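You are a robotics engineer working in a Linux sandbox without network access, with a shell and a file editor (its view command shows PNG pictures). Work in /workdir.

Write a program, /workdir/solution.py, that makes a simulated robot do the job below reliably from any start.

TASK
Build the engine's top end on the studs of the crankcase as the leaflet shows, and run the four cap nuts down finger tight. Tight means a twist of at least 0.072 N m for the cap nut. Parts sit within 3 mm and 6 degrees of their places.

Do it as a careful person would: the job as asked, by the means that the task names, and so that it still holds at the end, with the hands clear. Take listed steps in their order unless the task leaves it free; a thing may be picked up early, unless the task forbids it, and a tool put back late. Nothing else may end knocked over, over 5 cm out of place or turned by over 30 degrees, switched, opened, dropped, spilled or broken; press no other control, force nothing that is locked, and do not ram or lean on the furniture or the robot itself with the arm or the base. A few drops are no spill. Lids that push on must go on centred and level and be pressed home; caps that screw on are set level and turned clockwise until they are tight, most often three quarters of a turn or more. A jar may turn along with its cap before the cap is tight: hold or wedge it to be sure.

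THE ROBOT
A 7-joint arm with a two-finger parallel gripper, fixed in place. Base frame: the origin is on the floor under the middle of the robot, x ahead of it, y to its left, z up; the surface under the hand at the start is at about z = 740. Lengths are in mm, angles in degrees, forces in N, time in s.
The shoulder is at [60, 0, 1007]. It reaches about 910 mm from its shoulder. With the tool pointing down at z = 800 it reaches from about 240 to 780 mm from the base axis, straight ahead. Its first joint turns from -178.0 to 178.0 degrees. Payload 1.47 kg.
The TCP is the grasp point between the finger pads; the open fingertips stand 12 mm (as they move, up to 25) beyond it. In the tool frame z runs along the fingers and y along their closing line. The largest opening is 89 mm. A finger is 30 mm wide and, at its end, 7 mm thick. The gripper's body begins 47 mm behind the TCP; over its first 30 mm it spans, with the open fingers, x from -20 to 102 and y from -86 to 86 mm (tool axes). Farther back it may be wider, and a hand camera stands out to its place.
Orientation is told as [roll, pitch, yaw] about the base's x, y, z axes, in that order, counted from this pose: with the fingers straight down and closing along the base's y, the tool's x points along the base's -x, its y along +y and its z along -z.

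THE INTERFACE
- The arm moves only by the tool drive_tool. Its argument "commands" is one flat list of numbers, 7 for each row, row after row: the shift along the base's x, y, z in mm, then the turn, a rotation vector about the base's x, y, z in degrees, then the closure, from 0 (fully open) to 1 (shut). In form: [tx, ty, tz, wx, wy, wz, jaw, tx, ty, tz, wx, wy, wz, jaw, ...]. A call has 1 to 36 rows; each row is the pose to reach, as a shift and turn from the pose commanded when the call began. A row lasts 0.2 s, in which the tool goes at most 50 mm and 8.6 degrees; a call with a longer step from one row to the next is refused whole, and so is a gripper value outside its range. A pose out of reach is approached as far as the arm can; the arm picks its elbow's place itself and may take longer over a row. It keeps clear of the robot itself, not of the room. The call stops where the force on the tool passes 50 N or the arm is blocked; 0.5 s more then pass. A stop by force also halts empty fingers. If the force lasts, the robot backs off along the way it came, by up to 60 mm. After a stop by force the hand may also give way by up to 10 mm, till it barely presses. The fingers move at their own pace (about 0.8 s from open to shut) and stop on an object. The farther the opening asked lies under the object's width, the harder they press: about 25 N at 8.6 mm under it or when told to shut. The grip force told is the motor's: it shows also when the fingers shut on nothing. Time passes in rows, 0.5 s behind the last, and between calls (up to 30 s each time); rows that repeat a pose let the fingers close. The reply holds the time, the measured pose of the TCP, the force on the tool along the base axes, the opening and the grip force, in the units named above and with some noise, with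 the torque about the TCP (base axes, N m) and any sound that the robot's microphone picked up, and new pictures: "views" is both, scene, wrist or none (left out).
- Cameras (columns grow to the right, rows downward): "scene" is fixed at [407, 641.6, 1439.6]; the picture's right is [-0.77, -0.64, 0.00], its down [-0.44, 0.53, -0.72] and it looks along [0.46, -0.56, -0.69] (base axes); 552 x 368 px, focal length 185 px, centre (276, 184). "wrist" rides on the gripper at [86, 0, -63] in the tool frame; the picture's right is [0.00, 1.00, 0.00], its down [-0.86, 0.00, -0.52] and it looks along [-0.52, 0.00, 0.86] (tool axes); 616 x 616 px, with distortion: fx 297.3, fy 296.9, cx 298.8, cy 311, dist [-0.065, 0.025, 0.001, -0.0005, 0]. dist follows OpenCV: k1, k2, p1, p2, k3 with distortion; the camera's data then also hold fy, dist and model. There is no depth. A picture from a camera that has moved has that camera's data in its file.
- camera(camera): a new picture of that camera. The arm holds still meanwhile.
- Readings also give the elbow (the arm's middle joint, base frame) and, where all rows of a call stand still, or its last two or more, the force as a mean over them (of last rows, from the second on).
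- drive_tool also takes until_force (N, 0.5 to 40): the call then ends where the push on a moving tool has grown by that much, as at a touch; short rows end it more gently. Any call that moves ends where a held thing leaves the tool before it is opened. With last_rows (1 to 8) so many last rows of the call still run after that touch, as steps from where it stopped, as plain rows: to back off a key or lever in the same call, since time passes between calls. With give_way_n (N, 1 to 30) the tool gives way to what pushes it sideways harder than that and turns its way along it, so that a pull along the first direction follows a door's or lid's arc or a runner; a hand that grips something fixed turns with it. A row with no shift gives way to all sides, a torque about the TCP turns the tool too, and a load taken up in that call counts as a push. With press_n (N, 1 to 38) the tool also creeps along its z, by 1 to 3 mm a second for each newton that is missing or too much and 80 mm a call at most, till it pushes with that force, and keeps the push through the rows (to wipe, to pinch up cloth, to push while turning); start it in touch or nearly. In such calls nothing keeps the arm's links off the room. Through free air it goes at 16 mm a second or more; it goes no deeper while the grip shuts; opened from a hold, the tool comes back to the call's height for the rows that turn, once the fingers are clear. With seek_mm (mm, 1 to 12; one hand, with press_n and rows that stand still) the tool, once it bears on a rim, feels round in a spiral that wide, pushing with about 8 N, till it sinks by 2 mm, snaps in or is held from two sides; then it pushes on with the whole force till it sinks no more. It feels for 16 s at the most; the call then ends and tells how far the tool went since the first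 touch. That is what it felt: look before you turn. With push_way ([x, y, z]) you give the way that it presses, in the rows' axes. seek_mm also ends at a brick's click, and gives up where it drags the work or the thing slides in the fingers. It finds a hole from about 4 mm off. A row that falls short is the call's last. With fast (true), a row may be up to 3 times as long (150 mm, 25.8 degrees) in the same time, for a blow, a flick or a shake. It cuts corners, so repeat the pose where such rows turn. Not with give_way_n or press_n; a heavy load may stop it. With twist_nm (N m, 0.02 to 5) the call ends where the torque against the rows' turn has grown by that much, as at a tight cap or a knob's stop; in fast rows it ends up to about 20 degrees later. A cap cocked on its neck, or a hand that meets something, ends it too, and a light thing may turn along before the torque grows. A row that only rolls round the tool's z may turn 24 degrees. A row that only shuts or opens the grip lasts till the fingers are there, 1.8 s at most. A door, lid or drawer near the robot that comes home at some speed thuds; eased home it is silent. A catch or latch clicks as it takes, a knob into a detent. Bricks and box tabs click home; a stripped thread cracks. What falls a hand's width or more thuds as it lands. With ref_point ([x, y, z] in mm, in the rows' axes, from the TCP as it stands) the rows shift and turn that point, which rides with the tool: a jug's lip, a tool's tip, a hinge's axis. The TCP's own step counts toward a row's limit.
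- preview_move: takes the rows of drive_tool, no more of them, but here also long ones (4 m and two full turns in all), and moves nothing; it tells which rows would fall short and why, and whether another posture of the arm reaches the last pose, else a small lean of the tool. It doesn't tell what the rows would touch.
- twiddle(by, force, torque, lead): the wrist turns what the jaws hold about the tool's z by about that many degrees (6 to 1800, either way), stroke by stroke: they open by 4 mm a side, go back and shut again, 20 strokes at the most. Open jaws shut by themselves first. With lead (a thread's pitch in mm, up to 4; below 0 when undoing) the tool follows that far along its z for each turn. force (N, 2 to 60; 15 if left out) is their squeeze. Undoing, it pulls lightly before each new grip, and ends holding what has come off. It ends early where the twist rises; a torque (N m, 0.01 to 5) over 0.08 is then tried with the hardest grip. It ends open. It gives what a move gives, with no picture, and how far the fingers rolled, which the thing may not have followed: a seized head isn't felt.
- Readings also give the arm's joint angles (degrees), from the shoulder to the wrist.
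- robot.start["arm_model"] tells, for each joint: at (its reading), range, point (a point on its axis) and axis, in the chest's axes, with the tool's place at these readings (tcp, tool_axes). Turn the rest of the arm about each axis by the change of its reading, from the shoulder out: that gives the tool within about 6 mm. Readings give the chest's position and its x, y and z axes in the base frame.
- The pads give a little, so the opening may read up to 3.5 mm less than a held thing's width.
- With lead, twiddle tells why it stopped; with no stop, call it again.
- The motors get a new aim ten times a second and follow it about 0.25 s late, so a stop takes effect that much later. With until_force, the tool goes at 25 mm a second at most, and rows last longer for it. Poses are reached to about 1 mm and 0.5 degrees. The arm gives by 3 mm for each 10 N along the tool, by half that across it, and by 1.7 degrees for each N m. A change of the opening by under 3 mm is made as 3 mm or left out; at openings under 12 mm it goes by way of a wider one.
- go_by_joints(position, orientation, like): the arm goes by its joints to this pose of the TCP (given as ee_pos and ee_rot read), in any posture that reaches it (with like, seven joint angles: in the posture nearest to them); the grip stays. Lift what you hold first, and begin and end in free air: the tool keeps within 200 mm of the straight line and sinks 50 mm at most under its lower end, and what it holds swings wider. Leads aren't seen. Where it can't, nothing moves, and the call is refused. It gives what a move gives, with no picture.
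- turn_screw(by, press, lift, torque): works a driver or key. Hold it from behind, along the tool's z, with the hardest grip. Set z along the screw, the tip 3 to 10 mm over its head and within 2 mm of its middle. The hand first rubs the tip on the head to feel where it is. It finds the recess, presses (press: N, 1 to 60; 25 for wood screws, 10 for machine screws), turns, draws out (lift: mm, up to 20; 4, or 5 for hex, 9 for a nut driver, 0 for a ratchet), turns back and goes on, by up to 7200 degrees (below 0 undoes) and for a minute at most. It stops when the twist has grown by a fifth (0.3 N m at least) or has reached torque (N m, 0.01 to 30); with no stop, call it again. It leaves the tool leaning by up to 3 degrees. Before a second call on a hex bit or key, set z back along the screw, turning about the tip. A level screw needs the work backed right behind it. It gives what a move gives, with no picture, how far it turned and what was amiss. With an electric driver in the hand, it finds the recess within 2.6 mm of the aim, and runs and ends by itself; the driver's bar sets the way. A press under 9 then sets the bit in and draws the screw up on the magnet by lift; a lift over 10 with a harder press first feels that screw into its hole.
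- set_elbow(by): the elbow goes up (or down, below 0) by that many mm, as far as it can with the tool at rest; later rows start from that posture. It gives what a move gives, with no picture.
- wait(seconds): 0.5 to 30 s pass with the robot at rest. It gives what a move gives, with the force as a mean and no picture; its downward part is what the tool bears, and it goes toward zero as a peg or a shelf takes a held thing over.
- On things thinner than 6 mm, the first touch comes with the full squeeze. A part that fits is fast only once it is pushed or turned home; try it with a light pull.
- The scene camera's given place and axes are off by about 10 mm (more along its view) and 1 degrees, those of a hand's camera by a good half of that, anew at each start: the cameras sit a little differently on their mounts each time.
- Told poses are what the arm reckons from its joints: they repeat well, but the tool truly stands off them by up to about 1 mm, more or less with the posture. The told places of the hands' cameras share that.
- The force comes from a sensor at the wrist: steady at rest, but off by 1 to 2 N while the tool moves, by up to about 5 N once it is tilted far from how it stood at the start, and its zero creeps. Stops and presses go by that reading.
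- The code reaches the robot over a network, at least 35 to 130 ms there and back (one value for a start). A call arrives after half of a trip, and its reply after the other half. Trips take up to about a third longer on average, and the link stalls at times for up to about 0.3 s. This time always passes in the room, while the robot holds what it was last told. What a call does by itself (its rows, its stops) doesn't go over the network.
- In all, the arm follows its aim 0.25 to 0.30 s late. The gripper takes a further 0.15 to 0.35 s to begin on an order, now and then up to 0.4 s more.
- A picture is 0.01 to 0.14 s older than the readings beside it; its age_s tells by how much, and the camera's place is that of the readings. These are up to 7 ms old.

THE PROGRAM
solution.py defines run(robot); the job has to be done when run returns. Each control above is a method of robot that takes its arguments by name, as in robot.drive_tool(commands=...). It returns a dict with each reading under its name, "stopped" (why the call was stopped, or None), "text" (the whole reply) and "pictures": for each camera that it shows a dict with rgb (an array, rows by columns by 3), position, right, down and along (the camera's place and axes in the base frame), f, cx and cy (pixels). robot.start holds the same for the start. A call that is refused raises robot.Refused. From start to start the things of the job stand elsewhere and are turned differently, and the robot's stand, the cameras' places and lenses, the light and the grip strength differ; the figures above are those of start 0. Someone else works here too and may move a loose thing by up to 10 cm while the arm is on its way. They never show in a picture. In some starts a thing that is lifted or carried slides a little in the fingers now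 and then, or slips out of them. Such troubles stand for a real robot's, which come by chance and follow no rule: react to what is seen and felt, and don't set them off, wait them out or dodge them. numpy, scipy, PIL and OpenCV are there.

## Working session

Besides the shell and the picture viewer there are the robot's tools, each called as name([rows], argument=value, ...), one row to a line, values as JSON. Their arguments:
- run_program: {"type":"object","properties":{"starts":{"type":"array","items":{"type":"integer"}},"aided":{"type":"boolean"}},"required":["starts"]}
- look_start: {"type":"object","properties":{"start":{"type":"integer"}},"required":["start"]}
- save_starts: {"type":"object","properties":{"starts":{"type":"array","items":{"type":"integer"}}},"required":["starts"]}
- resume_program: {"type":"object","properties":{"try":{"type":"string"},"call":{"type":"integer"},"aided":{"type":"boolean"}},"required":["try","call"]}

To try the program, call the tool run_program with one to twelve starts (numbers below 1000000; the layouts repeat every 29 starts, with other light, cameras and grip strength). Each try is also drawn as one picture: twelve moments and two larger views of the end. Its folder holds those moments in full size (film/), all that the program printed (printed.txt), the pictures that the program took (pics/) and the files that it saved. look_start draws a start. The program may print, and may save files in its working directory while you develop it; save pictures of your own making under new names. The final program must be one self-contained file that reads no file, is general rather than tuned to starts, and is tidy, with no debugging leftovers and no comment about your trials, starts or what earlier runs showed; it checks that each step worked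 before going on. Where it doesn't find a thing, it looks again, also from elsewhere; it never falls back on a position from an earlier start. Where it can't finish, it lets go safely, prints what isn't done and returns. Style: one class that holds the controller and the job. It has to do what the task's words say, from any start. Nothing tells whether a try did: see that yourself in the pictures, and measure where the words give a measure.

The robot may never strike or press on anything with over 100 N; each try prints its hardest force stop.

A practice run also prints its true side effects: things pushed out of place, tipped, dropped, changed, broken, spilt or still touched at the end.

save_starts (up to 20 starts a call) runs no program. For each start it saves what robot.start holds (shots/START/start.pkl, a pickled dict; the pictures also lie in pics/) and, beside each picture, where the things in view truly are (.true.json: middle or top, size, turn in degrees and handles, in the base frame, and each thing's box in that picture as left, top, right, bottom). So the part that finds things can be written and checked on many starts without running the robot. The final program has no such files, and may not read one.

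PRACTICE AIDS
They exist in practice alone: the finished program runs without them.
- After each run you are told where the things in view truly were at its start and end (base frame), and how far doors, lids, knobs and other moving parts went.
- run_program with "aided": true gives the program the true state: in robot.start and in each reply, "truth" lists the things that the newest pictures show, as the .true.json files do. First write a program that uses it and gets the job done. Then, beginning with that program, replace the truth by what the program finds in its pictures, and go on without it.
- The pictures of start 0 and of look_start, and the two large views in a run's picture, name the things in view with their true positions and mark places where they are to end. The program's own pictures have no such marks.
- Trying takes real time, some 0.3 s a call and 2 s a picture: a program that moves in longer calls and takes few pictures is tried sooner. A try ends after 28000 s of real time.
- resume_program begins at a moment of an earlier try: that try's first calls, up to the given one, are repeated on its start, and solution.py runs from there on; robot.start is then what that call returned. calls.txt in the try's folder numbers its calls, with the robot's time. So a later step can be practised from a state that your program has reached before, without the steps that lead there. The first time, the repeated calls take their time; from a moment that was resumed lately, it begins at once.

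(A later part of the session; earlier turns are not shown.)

View /workdir/runs/059_start4/film.png

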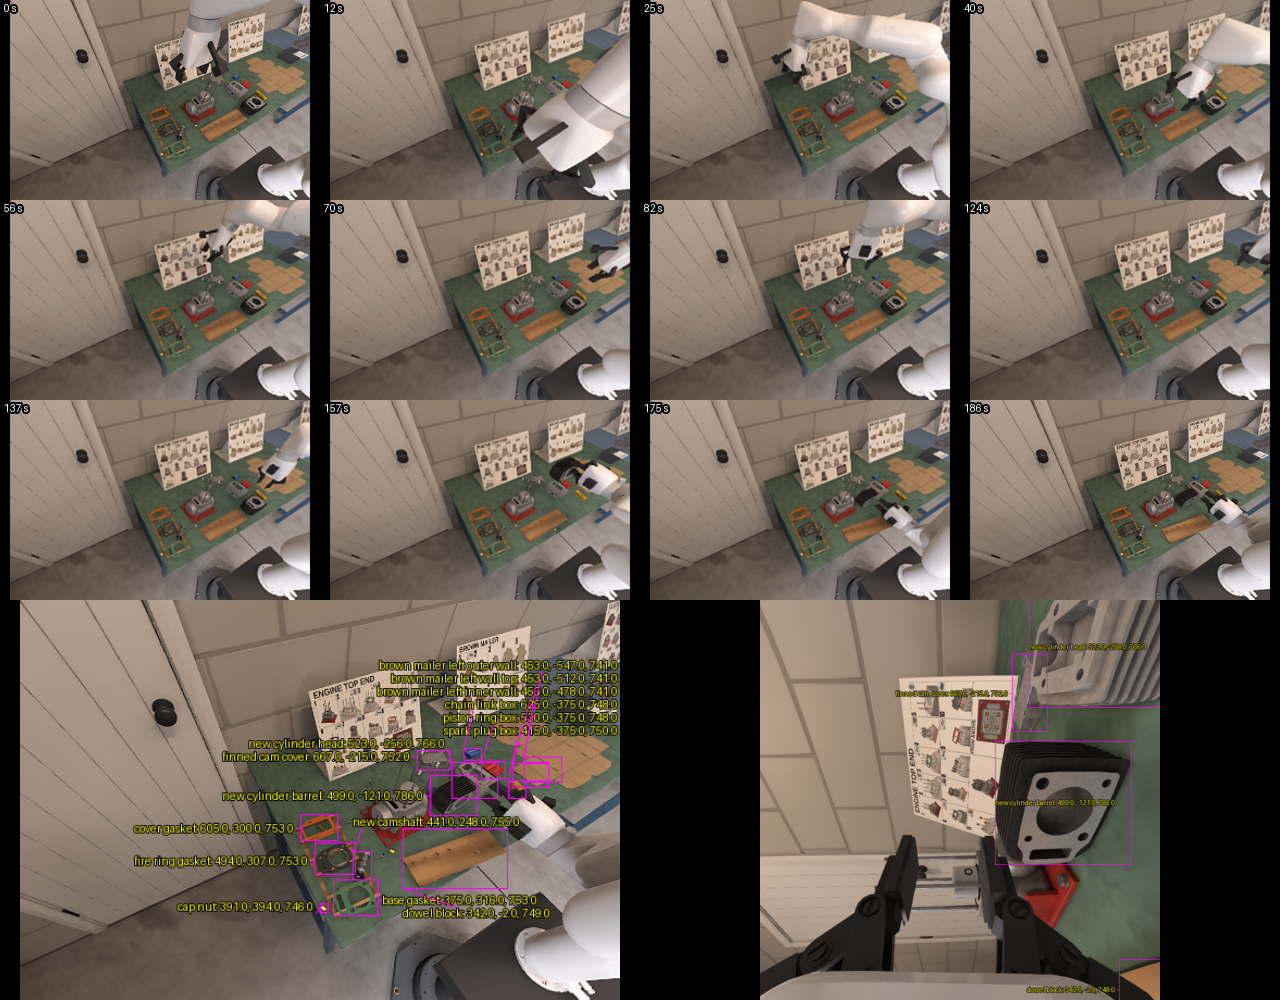

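```bash
cd /workdir && wc -l src/*.py && cat mk.sh
```

```text
   217 src/00_head.py
   161 src/05_parts.py
    32 src/10_init.py
   132 src/20_motion.py
   126 src/30_camera.py
    90 src/40_edges.py
    98 src/45_relief.py
   297 src/50_finding.py
    46 src/52_toppled.py
   118 src/55_travel.py
   173 src/57_looking.py
   339 src/60_grasps.py
   176 src/65_dragging.py
   169 src/70_handling.py
   175 src/80_job.py
  2349 total
#!/bin/bash
cd /workdir; cat src/[0-9]*.py > lib.py; cp lib.py solution.py
for f in "$@"; do cat dev/$f >> solution.py; done
python3 -m py_compile solution.py
```

```bash
cd /workdir && cat src/55_travel.py src/60_grasps.py
```

```text
    # ------------------------------------------------------------------ getting about

    def ascent(self, tool, joints, height, spare=0.7):
        """Steps from a pose up toward a height over the bench, drawn sideways only as far as the reach demands."""
        way = [Record(tool=tool, joints=joints, drawn=False)]
        outward = unit((tool[:3, 3] - self.shoulder) * (1, 1, 0))
        while (last := way[-1]).tool[2, 3] < self.bench + height:
            for pull in (0, -6, -12, 8, -20, -30, 20):
                tool = shifted(last.tool, 25 * UP + pull * outward)
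                if (joints := self.posture(tool, last.joints, spare)) is not None:
                    way.append(Record(tool=tool, joints=joints, drawn=last.drawn or pull != 0))
                    break
            else:
                break
        return way

    def crossing(self, start, end):
        """Steps from one posture to another, with all joints turning evenly."""
        errors = [step.tool @ inverse(self.forward(step.joints)[0]) for step in (start, end)]

        def step_at(part):
            joints = start.joints + part * (end.joints - start.joints)
            return Record(tool=blend(*errors, part) @ self.forward(joints)[0], joints=joints)

        probes = [step_at(part).tool for part in np.linspace(0, 1, 9)]
        count = int(8 * np.max([np.divide(gap(a, b), (30, 7)) for a, b in zip(probes, probes[1:])])) + 1
        return [step_at(part) for part in np.linspace(0, 1, count + 1)]

    def skyline(self):
        """The chart to travel by: a part may have been put anywhere since it was last seen."""
        return [np.maximum(layer, self.bench + TALLEST) for layer in self.chart()]

    def clears(self, skyline, tool, joints, least=15):
        load = carry(self.held.grip, bulk(self.held.thing.part)) if self.held else None
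        return self.leeway(skyline, tool, self.width, 3, joints, load) >= least

    def route(self, goal):
        """The legs of the lowest clear way to a pose: up, across and down."""
        skyline = self.skyline()
        ways = [self.ascent(self.aim, self.joints, CEILING, 0), self.ascent(goal, self.joints_for(goal), CEILING)]
        for height in np.arange(max(self.aim[2, 3], goal[2, 3]), max(way[-1].tool[2, 3] for way in ways) + 25, 25):
            up, down = (way[:1 + sum(step.tool[2, 3] < height - 1 for step in way)] for way in ways)
            across = self.crossing(up[-1], down[-1])
            if all(self.clears(skyline, step.tool, step.joints) for step in across):
                return up, across, down[::-1]
        raise Mishap("there is no clear way for the arm")

    def travel(self, goal):
        for attempt in range(3):
            if attempt == 2 or self.joints[5] < 0:
                self.untangle()
            up, across, down = self.route(goal)
            if all(self.follow([step.tool for step in leg[1:]]) for leg in (up, across)):
                self.raise_elbow(down[0].joints)
                if self.joints[5] > 0 and self.follow([step.tool for step in down[1:]]):
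                    return
            if self.reply["stopped"]:
                break
        self.unreached.append(goal)
        raise Mishap(f"the arm did not get where it was sent: {self.reply['stopped'] or 'it fell short'}")

    def untangle(self):
        """Goes high up and takes the arm's usual posture."""
        if abs(self.joints[6]) > 170:
            self.glide(self.aim @ flat(0, 0, 0, -15 * np.sign(self.joints[6])), 15)
        self.follow([step.tool for step in self.ascent(self.aim, self.joints, CEILING, 0)[1:]])
        side = np.clip(heading(self.aim[:3, 3] - self.shoulder), -100, 100)
        goal = pose(self.shoulder * (1, 1, 0) + 450 * bearing(side) + (self.bench + CEILING) * UP, attitude(side))
        if self.clears(self.skyline(), shifted(self.aim, -50 * UP), self.joints):
            self.swing(goal, self.joints_for(goal))

    def raise_elbow(self, joints):
        """Brings the arm back to the planned posture, if its elbow has strayed on the way."""
        stray = self.forward(joints)[1][3] - self.forward(self.joints)[1][3]
        if np.linalg.norm(stray) < 30:
            return
        skyline = self.skyline()
        way = self.crossing(Record(tool=self.aim, joints=self.joints), Record(tool=self.aim, joints=joints))
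        free = all(self.clears(skyline, step.tool, step.joints, 0)
                   and np.linalg.norm((step.tool[:3, 3] - self.shoulder)[:2]) > 290 for step in way)
        if not (free and self.swing(self.aim, joints)) and stray[2] > 10:
            with contextlib.suppress(Mishap):
                self.call("set_elbow", by=float(stray[2]))

    def rise(self):
        """Goes up till the hand and its load are clear of everything."""
        fingers = carry(self.aim, hand_points(round(self.width))[0])
        if min(self.drum_gap(fingers + lift * UP) for lift in (10, 20, 30)) < 2:
            self.glide(self.aim @ pose(-SLANT_IN * UP), 5, until_force=20)
        skyline, path = self.skyline(), []
        for step in self.ascent(self.aim, self.joints, CEILING, 0):
            path.append(step.tool)
            if self.clears(skyline, step.tool, step.joints):
                break
        return len(path) < 2 or self.glide(path[1], 8) and self.follow(path[2:])

    def approach(self, goal):
        """Travels to the first clear place over a pose; returns the steps down from there."""
        skyline, path = self.skyline(), []
        for step in self.ascent(goal, self.joints_for(goal), CEILING):
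            path.append(step.tool)
            if len(path) > 1 and self.clears(skyline, step.tool, step.joints):
                break
        self.travel(path[-1])
        return path[-2::-1]

    def lower_by_steps(self, path):
        """Goes down, feeling for anything in the way."""
        if not self.follow(path, until_force=7):
            raise Mishap("something is in the hand's way down")
        self.settle(self.aim)

    def close_in(self, goal):
        """The last, slow step down; returns how far the tool stayed off."""
        if self.glide(goal, 5, until_force=6):
            self.settle(goal)
        return gap(self.tool, goal)[0]

    # ------------------------------------------------------------------ ways to take a thing

    @staticmethod
    def pinch(point, rotation, on_pad, opening, hold, cost, squeeze=0.0, roll=0.0, skew=0.0):
        """A grasp that puts a spot of the pads, given as (x, distance from the tips), at a point.

        A part that is taken with the hand rolled or skewed comes square to the pads as they shut.
        The hand may stay higher by `spare`, and the pads will still cover the point.
        """
        x, depth = on_pad
        askew = spin(skew * UP) @ rotation @ spin((roll, 0, 0))
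        down = -askew[2]
        spare = min((depth - 1) / down[2], (13 - x * np.sign(down[0])) / (abs(down[0]) + 1e-6))
        spot = pose((-x, 0, depth + hold / 2 * abs(down[1]) - tip_reach(hold)))
        return Record(tool=pose(point, askew) @ spot, square=pose(point, rotation) @ spot, spare=max(spare, 0.0),
                      opening=opening, hold=hold, widths=(hold, min(hold + 9, FULL_OPEN)), squeeze=squeeze, cost=cost,
                      exact=not (roll or skew))

    def grasps(self, thing):
        """All the ways to take a thing, with what speaks against each as its cost."""
        if thing.part.tint:
            return self.gasket_grasps(thing)
        if tilted(thing, TOPPLED):
            return self.underside_grasps(thing) if tilted(thing, 130) else self.face_grasps(thing)
        if thing.part in CASTINGS:
            return itertools.chain(self.casting_grasps(thing), self.boss_grasps(thing) if thing.part is COVER else ())
        if thing.part is CAMSHAFT:
            return self.camshaft_grasps(thing)
        if lying(thing.pose):
            return self.lying_grasps(thing)
        if abs(thing.pose[2, 2]) < 0.9:
            return ()
        return itertools.chain(self.standing_grasps(thing), self.corner_grasps(thing) if self.tucked(thing) else ())

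    def tucked(self, thing):
        """Whether a small thing is in one of the corners under the crankcase's round ends."""
        return thing.part in (DOWEL, NUT) and bool(self.drum_gap(carry(thing.pose, bulk(thing.part))) < 28)

    def gasket_grasps(self, thing):
        """Grasps across the whole gasket, or across a strip of its rim; the pads' lower corners hold it."""
        frame, (end, flank) = thing.pose, STRIPS[thing.part]
        strips = ((0, 38.3, end, 10, 3), (90, 37.1, flank, 10, 14), (270, 37.1, flank, 10, 14), (180, 63.1, 7.4, 6, 18))
        for side, lean, depth in itertools.product((0, 180), (0, 20, 35, 39, -20, -35, -45, -52), (4.5, 2.5)):
            on_pad, cost = (15 * np.sign(lean), 0), abs(lean) / 30 + 6 * (4.5 - depth)
            usual = round(bearing(side)[0] * 27 * np.sign(lean)) or -5
            for x in sorted({usual, -27, -13, 0, 13, 27}):
                yield self.pinch(carry(frame, (x, 0, -depth)), frame[:3, :3] @ attitude(side, lean), on_pad, 84, 74,
                                 cost + 10 * (x != usual), 71)
            for way, rim, strip, play, extra in strips if lean else ():
                yield self.pinch(carry(frame, (rim - strip / 2) * bearing(way) - (depth + 0.5) * UP),
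                                 frame[:3, :3] @ attitude(side + way + 90, lean), on_pad, strip + play, strip,
                                 cost + extra, strip - 4)

    def casting_grasps(self, thing):
        """Grasps of the cover's body, or of a side wall of the barrel or the head."""
        part, frame = thing.part, thing.pose
        x, y, opening, hold = {BARREL: (0, 33, 37, 26), HEAD: (-6, 32.3, 38, 27), COVER: (-2, 0, 58, 44)}[part]
        leans = (0, 10, -10, 20, -20) + (30, -30, 38, -40) * (part is COVER or bool(self.on_engine(thing)))
        for side, wall, lean, roll in itertools.product((0, 180), (1, -1), leans, (0, 8, 15) + (22,) * (part is COVER)):
            depth = 17 - 15 * np.sin(np.radians(abs(lean))) - hold / 2 * np.sin(np.radians(roll))
            key = np.clip(depth / 2, 3, 7)
            if y or roll or wall > 0:
                yield self.pinch(carry(frame, (x, wall * y, -key)), frame[:3, :3] @ attitude(side, lean),
                                 (lean / 6, max(depth - key, 2) + abs(lean) / 10), opening, hold,
                                 side / 360 + abs(lean) / 7 + roll / 2.5, roll=roll * wall * (1 if side else -1))

    def boss_grasps(self, thing):
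        """Grasps of one of the cover's bosses, from outside."""
        for (x, y), way, lean, roll in itertools.product(STUDS, (1, -1), (0, 15, 28), (0, 10, -10)):
            corner = carry(thing.pose, (x, 23.5 * np.sign(y), 30 * np.sin(np.radians(lean)) - 21 if lean else -15))
            yield self.pinch(corner, thing.pose[:3, :3] @ attitude(90 * way * np.sign(y), way * lean), (-15 * way, 0),
                             27, 16, 7 + x / 28 + lean / 7 + abs(roll) / 2.5, roll=roll)

    def face_grasps(self, thing):
        """Grasps of a casting that lies on a side or an end, by its top and bottom faces."""
        part, axis = thing.part, thing.pose[:3, 2]
        for side, lean in itertools.product((0, 180), (0, 15, -15, 30, -30, -45)):
            along = unit(np.cross(axis, UP))
            rotation = np.c_[along, axis, np.cross(along, axis)] @ attitude(side, lean)
            back = -rotation[:, 2] @ thing.pose[:3, :3]
            reach = 22 if part is BARREL else np.max(RIM_BAND @ back) - 13
            yield self.pinch(carry(thing.pose, reach * back - part.height / 2 * UP), rotation, (0, 10),
                             min(part.height + 20, FULL_OPEN), part.height, abs(lean) / 10)

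    def underside_grasps(self, thing):
        """Grasps of a casting that lies on its top: by the barrel's spigot, or by the wall of the chain tunnel."""
        for (point, way, opening, hold), side in itertools.product(UNDERSIDES[thing.part], (0, 180)):
            yield self.pinch(carry(thing.pose, point), thing.pose[:3, :3] @ TOOL_DOWN @ attitude(way + side), (0, 5),
                             opening, hold, 0)

    def camshaft_grasps(self, thing):
        """Grasps end to end, by the lobes, or by the inner bearing."""
        axis = thing.pose[:3, 2]
        level = spin((0, 0, heading(axis))) @ spin((0, angle_between(axis, UP) - 90, 0))
        for side, lean in itertools.product((0, 180), (0, 15, -15, 30, -30, -45)):
            for x, roll in itertools.product((0, 8, -8), (0, 6, -6)):
                yield self.pinch(carry(thing.pose, (0, 0, -1)), level @ attitude(side + 90, lean), (x, 3), FULL_OPEN, 80,
                                 abs(lean) / 10 + abs(x) / 6 + abs(roll) / 3, roll=roll)
            for (along, hold, cost), roll in itertools.product(((9, 21, 4), (-9, 26, 6)), range(-30, 31, 10)):
                for opening in (hold + 10, hold + 6):
                    yield self.pinch(carry(thing.pose, (0, 0, along)), level @ attitude(side, lean, roll), (0, 6), opening,
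                                     hold, cost + side / 360 + abs(lean) / 10 + abs(roll) / 7 + (hold + 10 - opening) / 3)

    def standing_grasps(self, thing):
        """Grasps of a dowel or nut that stands on either end."""
        part, upright = thing.part, thing.pose[2, 2] > 0
        foot = carry(thing.pose, (0, 0, 0 if upright else part.height))
        key, reach, hold = (11.5, 8, 10) if part is DOWEL else (7.5, 4, 13) if upright else (14, 5, 15.5)
        for side, lean, x, roll, play in itertools.product(range(0, 360, 15), (0, 12, -12, 24, -24, 30, -30, 36, -40, -50, -60),
                                                           (0, 6, -6, 11, -11), (0, 12, -12, 24, -24), (13, 7)):
            if x * lean > -150 and (play < 10 or not roll):
                yield self.pinch(foot + key * UP, attitude(side, lean), (x, reach * np.cos(np.radians(lean))),
                                 hold + play + abs(roll) / 6, hold,
                                 abs(lean) / 20 + abs(x) / 15 + abs(roll) / 5 + (13 - play) / 4, roll=roll)

    def corner_grasps(self, thing):
        """Grasps of a standing dowel or nut with no more than a corner of the pads past its axis."""
        part, upright = thing.part, thing.pose[2, 2] > 0
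        foot = carry(thing.pose, (0, 0, 0 if upright else part.height))
        key, hold = (11.5, 10) if part is DOWEL else (6.5, 13) if upright else (12, 15.5)
        corner = heading(self.engine[:3, :2] @ np.sign(carry(inverse(self.engine), foot)[:2]))
        for side, end, lean, roll, past, play in itertools.product(corner + np.arange(-44, 45, 4), (1, -1), range(0, 25, 4),
                                                                   range(-10, 11, 5), (3, 5), (6, 4)):
            grasp = self.pinch(foot + key * UP - past * bearing(side), attitude(side + 90 - 90 * end, end * lean),
                               (-15 * end, 0), hold + play + round(abs(roll) / 10), hold,
                               14 - 1.5 * past - play / 2 + abs(roll) / 4, roll=roll)
            grasp.spare, grasp.exact = 2.5, False
            yield grasp

    def lying_grasps(self, thing):
        """Grasps of a dowel or nut on its side: across its axis, or end to end."""
        part, radius = thing.part, thing.part.profile[0, 1]
        middle, axis = self.middle(part, thing.pose), heading(thing.pose[:3, 2])
        cloud = carry(thing.pose, bulk(part))
        for turn, skew in itertools.product((0, 180, 90, 270), (0, 15, -15, 30, -30, 45, -45)):
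            hold = part.height if turn % 180 else 2 * radius
            point = middle if turn % 180 or part is DOWEL else carry(thing.pose, (0, 0, 2))
            closing = bearing(axis + turn + skew + 90)
            spread = (cloud - point) @ closing
            point = point + closing * (spread.min() + spread.max()) / 2
            for lean, x, roll, play in itertools.product((0, 15, -15, 25, -25, 35, -35, -45, -55), (0, 6, -6, 11, -11),
                                                         (0, 10, -10), (12, 6)):
                if x * lean > -150 and (play < 10 or not roll):
                    yield self.pinch(point, attitude(axis + turn, lean), (x, min(4.0, radius - 1.5)), np.ptp(spread) + play,
                                     hold, abs(lean) / 40 + abs(x) / 15 + abs(roll) / 4 + abs(skew) / 10 + (12 - play) / 4
                                     + turn % 180 / 90, roll=roll, skew=skew)

    def snatches(self, thing):
        """Grasps through the middle of a dowel or nut from any side, however it rests; it may turn as the pads shut."""
        middle = self.middle(thing.part, thing.pose)
        cloud, hold = carry(thing.pose, bulk(thing.part)) - middle, 12 if thing.part is DOWEL else 14
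        for side, lean, roll in itertools.product(range(0, 360, 5), (0, 12, -12, 24, -24, 35, -35, -45, -55),
                                                  (0, 12, -12, 24, -24)):
            rotation = attitude(side, lean, roll)
            spread = cloud @ rotation[:, 1]
            point = middle + rotation[:, 1] * (spread.min() + spread.max()) / 2
            for x, play in itertools.product(range(-12, 13, 2), (10, 4)):
                if x * lean > -150 and (play < 10 or not roll):
                    grasp = self.pinch(point, rotation, (x, 4), round(np.ptp(spread) + play), hold,
                                       abs(lean) / 30 + abs(x) / 10 + abs(roll) / 5 + (np.ptp(spread) - play) / 3)
                    grasp.exact = False
                    yield grasp

    # ------------------------------------------------------------------ choosing a grasp

    def play(self, chart, tool, widths, level):
        """The hand's leeway while its fingers go from one opening to another."""
        return min(self.leeway(chart, tool, width, level) for width in widths)

    def room(self, chart, tool, widths):
        """The highest level of margins that the hand keeps at a pose that is free."""
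        return next((level - 1 for level in (1, 2, 3) if self.play(chart, tool, widths, level) < 0), 3)

    def reachable(self, chart, tool, width, load=None):
        """Whether the arm can come straight down to a pose, and get there from above the studs."""
        joints = self.posture(tool)
        if joints is None or self.barred(tool) or self.leeway(chart, tool, width, 0, joints) < 0:
            return False
        way = self.ascent(tool, joints, CRUISE)
        return len(way) > 1 and not way[1].drawn and way[-1].tool[2, 3] >= self.bench + CRUISE and all(
            self.leeway(chart, step.tool, width, 1, step.joints, load) >= 0 for step in way if step.drawn)

    def fit_in(self, chart, thing, grasp, tucked):
        """Raises a grasp clear of what is under it, and adds to its cost; False if there is no room for it.

        The hand comes to a thing from above, or along its fingers if the thing is tilted or under an overhang.
        """
        widths = grasp.opening, grasp.hold
        lift = max(0.0, 0.5 - self.play(chart, grasp.tool, widths, 0))
        if lift > grasp.spare + 0.5:
            return False
        grasp.tool = shifted(grasp.tool, lift * UP)
        slanting = tucked or tilted(thing, ASKEW)
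        grasp.start = grasp.tool @ pose(-SLANT_IN * UP) if slanting else shifted(grasp.tool, 25 * UP)
        grasp.grip = inverse(shifted(grasp.square, lift * UP)) @ thing.pose
        if thing.part is DOWEL and grasp.grip[2, 2] > 0:
            grasp.grip = grasp.grip @ pose(DOWEL.height * UP, TOOL_DOWN)
        room = self.room(chart, grasp.tool, widths)
        for fineness in (1, 3) if tucked else ():
            clearance = min(self.case_gap(grasp.tool, width, fineness) for width in widths)
            if clearance < 0.4:
                return False
            grasp.cost += 2 * max(2 - clearance, 0)
        grasp.cost += 3 * lift / (grasp.spare + 1) + CRAMPED[room]
        grasp.cost += 4 * sum(np.all(np.less(gap(grasp.tool, tool), (12, 25))) for tool in self.failed)
        return True

    def choose(self, thing, seat, without=()):
        """The best grasp, or None. Its plan leads onto the seat or, if that is better, to a free place on the bench."""
        best = self.best_of(self.grasps(thing), thing, seat, without)
        if best is None and thing.part in (DOWEL, NUT):
            return self.best_of(self.snatches(thing), thing, seat, without)
        return best

    def best_of(self, grasps, thing, seat, without):
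        part, chart, sites = thing.part, self.chart([thing, *without]), self.sites(thing)
        tucked = self.tucked(thing)
        under = self.close_chart([thing, self.drums, *without]) if tucked else chart
        queue = sorted((grasp.cost, rank, grasp, False) for rank, grasp in enumerate(grasps))
        plans, best, tried, floor = {}, None, 0, DETOUR * (1 + thing.relaid) * (seat is None)
        while queue and not (best and (queue[0][0] + floor >= best.cost or tried > 25)):
            _, rank, grasp, fitted = heapq.heappop(queue)
            if not fitted:
                if self.fit_in(under, thing, grasp, tucked):
                    heapq.heappush(queue, (grasp.cost, rank, grasp, True))
                continue
            if (joints := self.posture(grasp.tool)) is None:
                continue
            direct = grasp.exact or part not in (DOWEL, NUT)
            key = (direct, *np.round(grasp.grip[:3, 2:] * (30, 0.7)).flat) if part in (DOWEL, NUT) else rank
            if key not in plans:
                plans[key] = self.plan(chart, thing, seat if direct else None, sites, grasp.grip, grasp.widths)
                tried += best is not None
            if plan := plans[key]:
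                grasp.cost, grasp.seats = grasp.cost + self.strain(joints) + plan.cost, plan.seats
                stages = [(under, grasp.tool)] + [(chart, grasp.start)] * tucked
                if (not best or grasp.cost < best.cost) and all(
                        self.reachable(*stage, grasp.opening, carry(grasp.grip, bulk(part))) for stage in stages):
                    best = grasp
        return best

    def plan(self, chart, thing, seat, sites, grip, widths):
        """What is best done with a thing in this grip, or None; each setting down makes the next one dearer."""
        seating = None if seat is None else self.seating(chart, thing.part, seat, grip, widths)
        detour = DETOUR * (1 + thing.relaid)
        if seating and seating.cost < detour:
            return seating
        parking = self.parking(chart, thing.part, sites, grip, widths)
        if parking:
            parking.cost += detour
        return min(filter(None, (seating, parking)), key=lambda plan: plan.cost, default=None)

    def seating(self, chart, part, seat, grip, widths):
        """The best way to bring a held part down onto its seat: the part's pose there, and how far it must fall."""
        entry, least, best = self.entry_height(part, seat), DOWEL_FALL * (part is DOWEL), None
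        if part is NUT and (angle_between(grip[:3, 2], -UP) > 4 or np.hypot(*grip[:2, 3]) > 2.5):
            return None
        if part in CASTINGS and not self.by_its_top(grip):
            return None
        for turn in range(0, 360, 15) if part in (DOWEL, NUT) else (0,):
            target = seat @ flat(0, 0, 0, turn)
            above = shifted(target, entry * UP) @ inverse(grip)
            falls = [max(least, entry - self.play(chart, above, widths, level)) for level in (0, 1)]
            cost = (falls[0] - least) / (4 if part.tint else 12) + min(falls[1] - falls[0], 20) / 30
            if falls[0] > entry - 6 or best and cost >= best.cost:
                continue
            low = shifted(target, falls[0] * UP) @ inverse(grip)
            joints = self.posture(shifted(above, HOVER * UP))
            if joints is not None and (lower := self.posture(low, joints)) is not None:
                cost += abs(joints[6]) / 200 + self.strain(joints) / 2
                if (not best or cost < best.cost) and self.leeway(chart, low, widths[1], 0, lower) > -0.1:
                    best = Record(seats=True, target=target, fall=falls[0], entry=entry, cost=cost)
        return best

    def entry_height(self, part, seat):
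        """How far over its seat a part is when it meets the studs' tips."""
        return self.engine[2, 3] + STUD_TIP - carry(seat, bulk(part))[:, 2].min()

    def sites(self, thing):
        """A few free, level places to set a thing down; for a gasket, the free places on the rack."""
        part, relief = thing.part, self.relief([thing])
        if part.tint:
            places = [rack.pose @ flat(0, y, part.height, yaw) @ pose((12.4, 0, 0))
                      for rack in self.things if rack.part is RACK for y in (-112, 0, 112) for yaw in (0, 180)]
            return [place for place in places if gap(place, thing.pose)[0] > 50
                    and self.lookup(relief, carry(place, bulk(part))).max() < place[2, 3] - part.height + 0.3]
        grid = self.lattice(self.area, *AREA, 4)
        heights = cv2.dilate(relief, disc(2))[::4, ::4] - self.bench
        radius = (np.hypot(*np.ptp(bulk(part), axis=0)[:2]) / 2 if part in CASTINGS else part.height) / 4
        level = heights - cv2.erode(heights, disc(0.6 * radius + 4)) < 1
        free = cv2.dilate(heights, disc(radius + (0 if part in CASTINGS else 5))) < heights + 1
        edge = cv2.distanceTransform(self.bench_top[::4, ::4], cv2.DIST_L2, 5) * 4
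        inside = (edge > 4 * radius + 24) & np.all(np.abs(self.cells(grid) - AREA) < SEARCHED - 4 * radius - 20, -1)
        reach = np.linalg.norm((grid - self.shoulder)[..., :2], axis=-1)
        room = cv2.distanceTransform(np.uint8(heights < 30), cv2.DIST_L2, 5) * 4
        merit = 8 + (np.minimum(room, 130) + np.minimum(edge, 110) - np.maximum(np.abs(reach - 480) - 80, 0)) / 40
        merit += np.minimum(cv2.distanceTransform(np.uint8(level & free), cv2.DIST_L2, 5), 5) / 5
        merit -= np.linalg.norm(grid - thing.pose[:3, 3], axis=-1) / 400
        merit *= level & free & inside & (heights < 14) & (np.abs(reach - 490) < 190)
        return [pose(grid[top] + heights[top] * UP) for top in peaks(merit, 15, 1)[:4]]

    @staticmethod
    def by_its_top(grip):
        return angle_between(grip[:3, 2], -UP) < TOPPLED

    def poises(self, part, grip):
        """Costs and turns of the hand for setting a part down; a toppled casting is left to tip over toward upright."""
        axis = TOOL_DOWN @ grip[:3, 2]
        if part in CASTINGS and not self.by_its_top(grip):
            turns = [spin((roll, 0, 0)) for roll in (-80, -66, -58, 58, 66, 80)]
            return [(abs(max(angle_between(turn @ axis, UP), 25) - 25) / 5, turn) for turn in turns
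                    if angle_between(turn @ axis, UP) < angle_between(axis, UP) - 50]
        hinge = unit(np.cross(axis, UP) + (0, 1e-6, 0))
        return [(cost, spin(hinge * (angle_between(axis, UP) - tilt))) for tilt, cost in RESTS.get(part, {0: 0}).items()]

    def parking(self, chart, part, sites, grip, widths):
        """The best way to set a held part down: the tool's pose, and the part's pose once it has come to rest."""
        shape, options = np.vstack(HULLS.get(part, [bulk(part)])), []
        for rank, site in enumerate(sites):
            if part.tint:
                options.append((np.linalg.norm(site[:3, 3] - self.shoulder) / 200 - 2, site @ inverse(grip)))
                continue
            for (cost, turn), side in itertools.product(self.poises(part, grip), range(0, 360, 45)):
                tool = pose(rotation=spin(side * UP) @ turn @ TOOL_DOWN)
                cloud = carry(tool @ grip, shape)
                foot = np.r_[(cloud.min(0) + cloud.max(0))[:2] / 2, cloud[:, 2].min()]
                options.append((cost + rank / 3, shifted(tool, site[:3, 3] - foot)))
        ranked = []
        for cost, tool in options:
            drop = max(0.3, -self.play(chart, tool, widths, 1))
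            if drop < (20 if part in (DOWEL, NUT) else 5):
                cost += drop / 8 + 3 * sum(gap(tool, old)[0] < 30 for old in self.failed)
                ranked.append((cost, shifted(tool, drop * UP), drop))
        for cost, tool, drop in sorted(ranked, key=first):
            if self.reachable(chart, tool, widths[1], carry(grip, bulk(part))) \
                    and (part.tint or not self.strain(self.solve(tool))):
                return Record(seats=False, tool=tool, rest=shifted(tool @ grip, -drop * UP), cost=cost)
        return None
```

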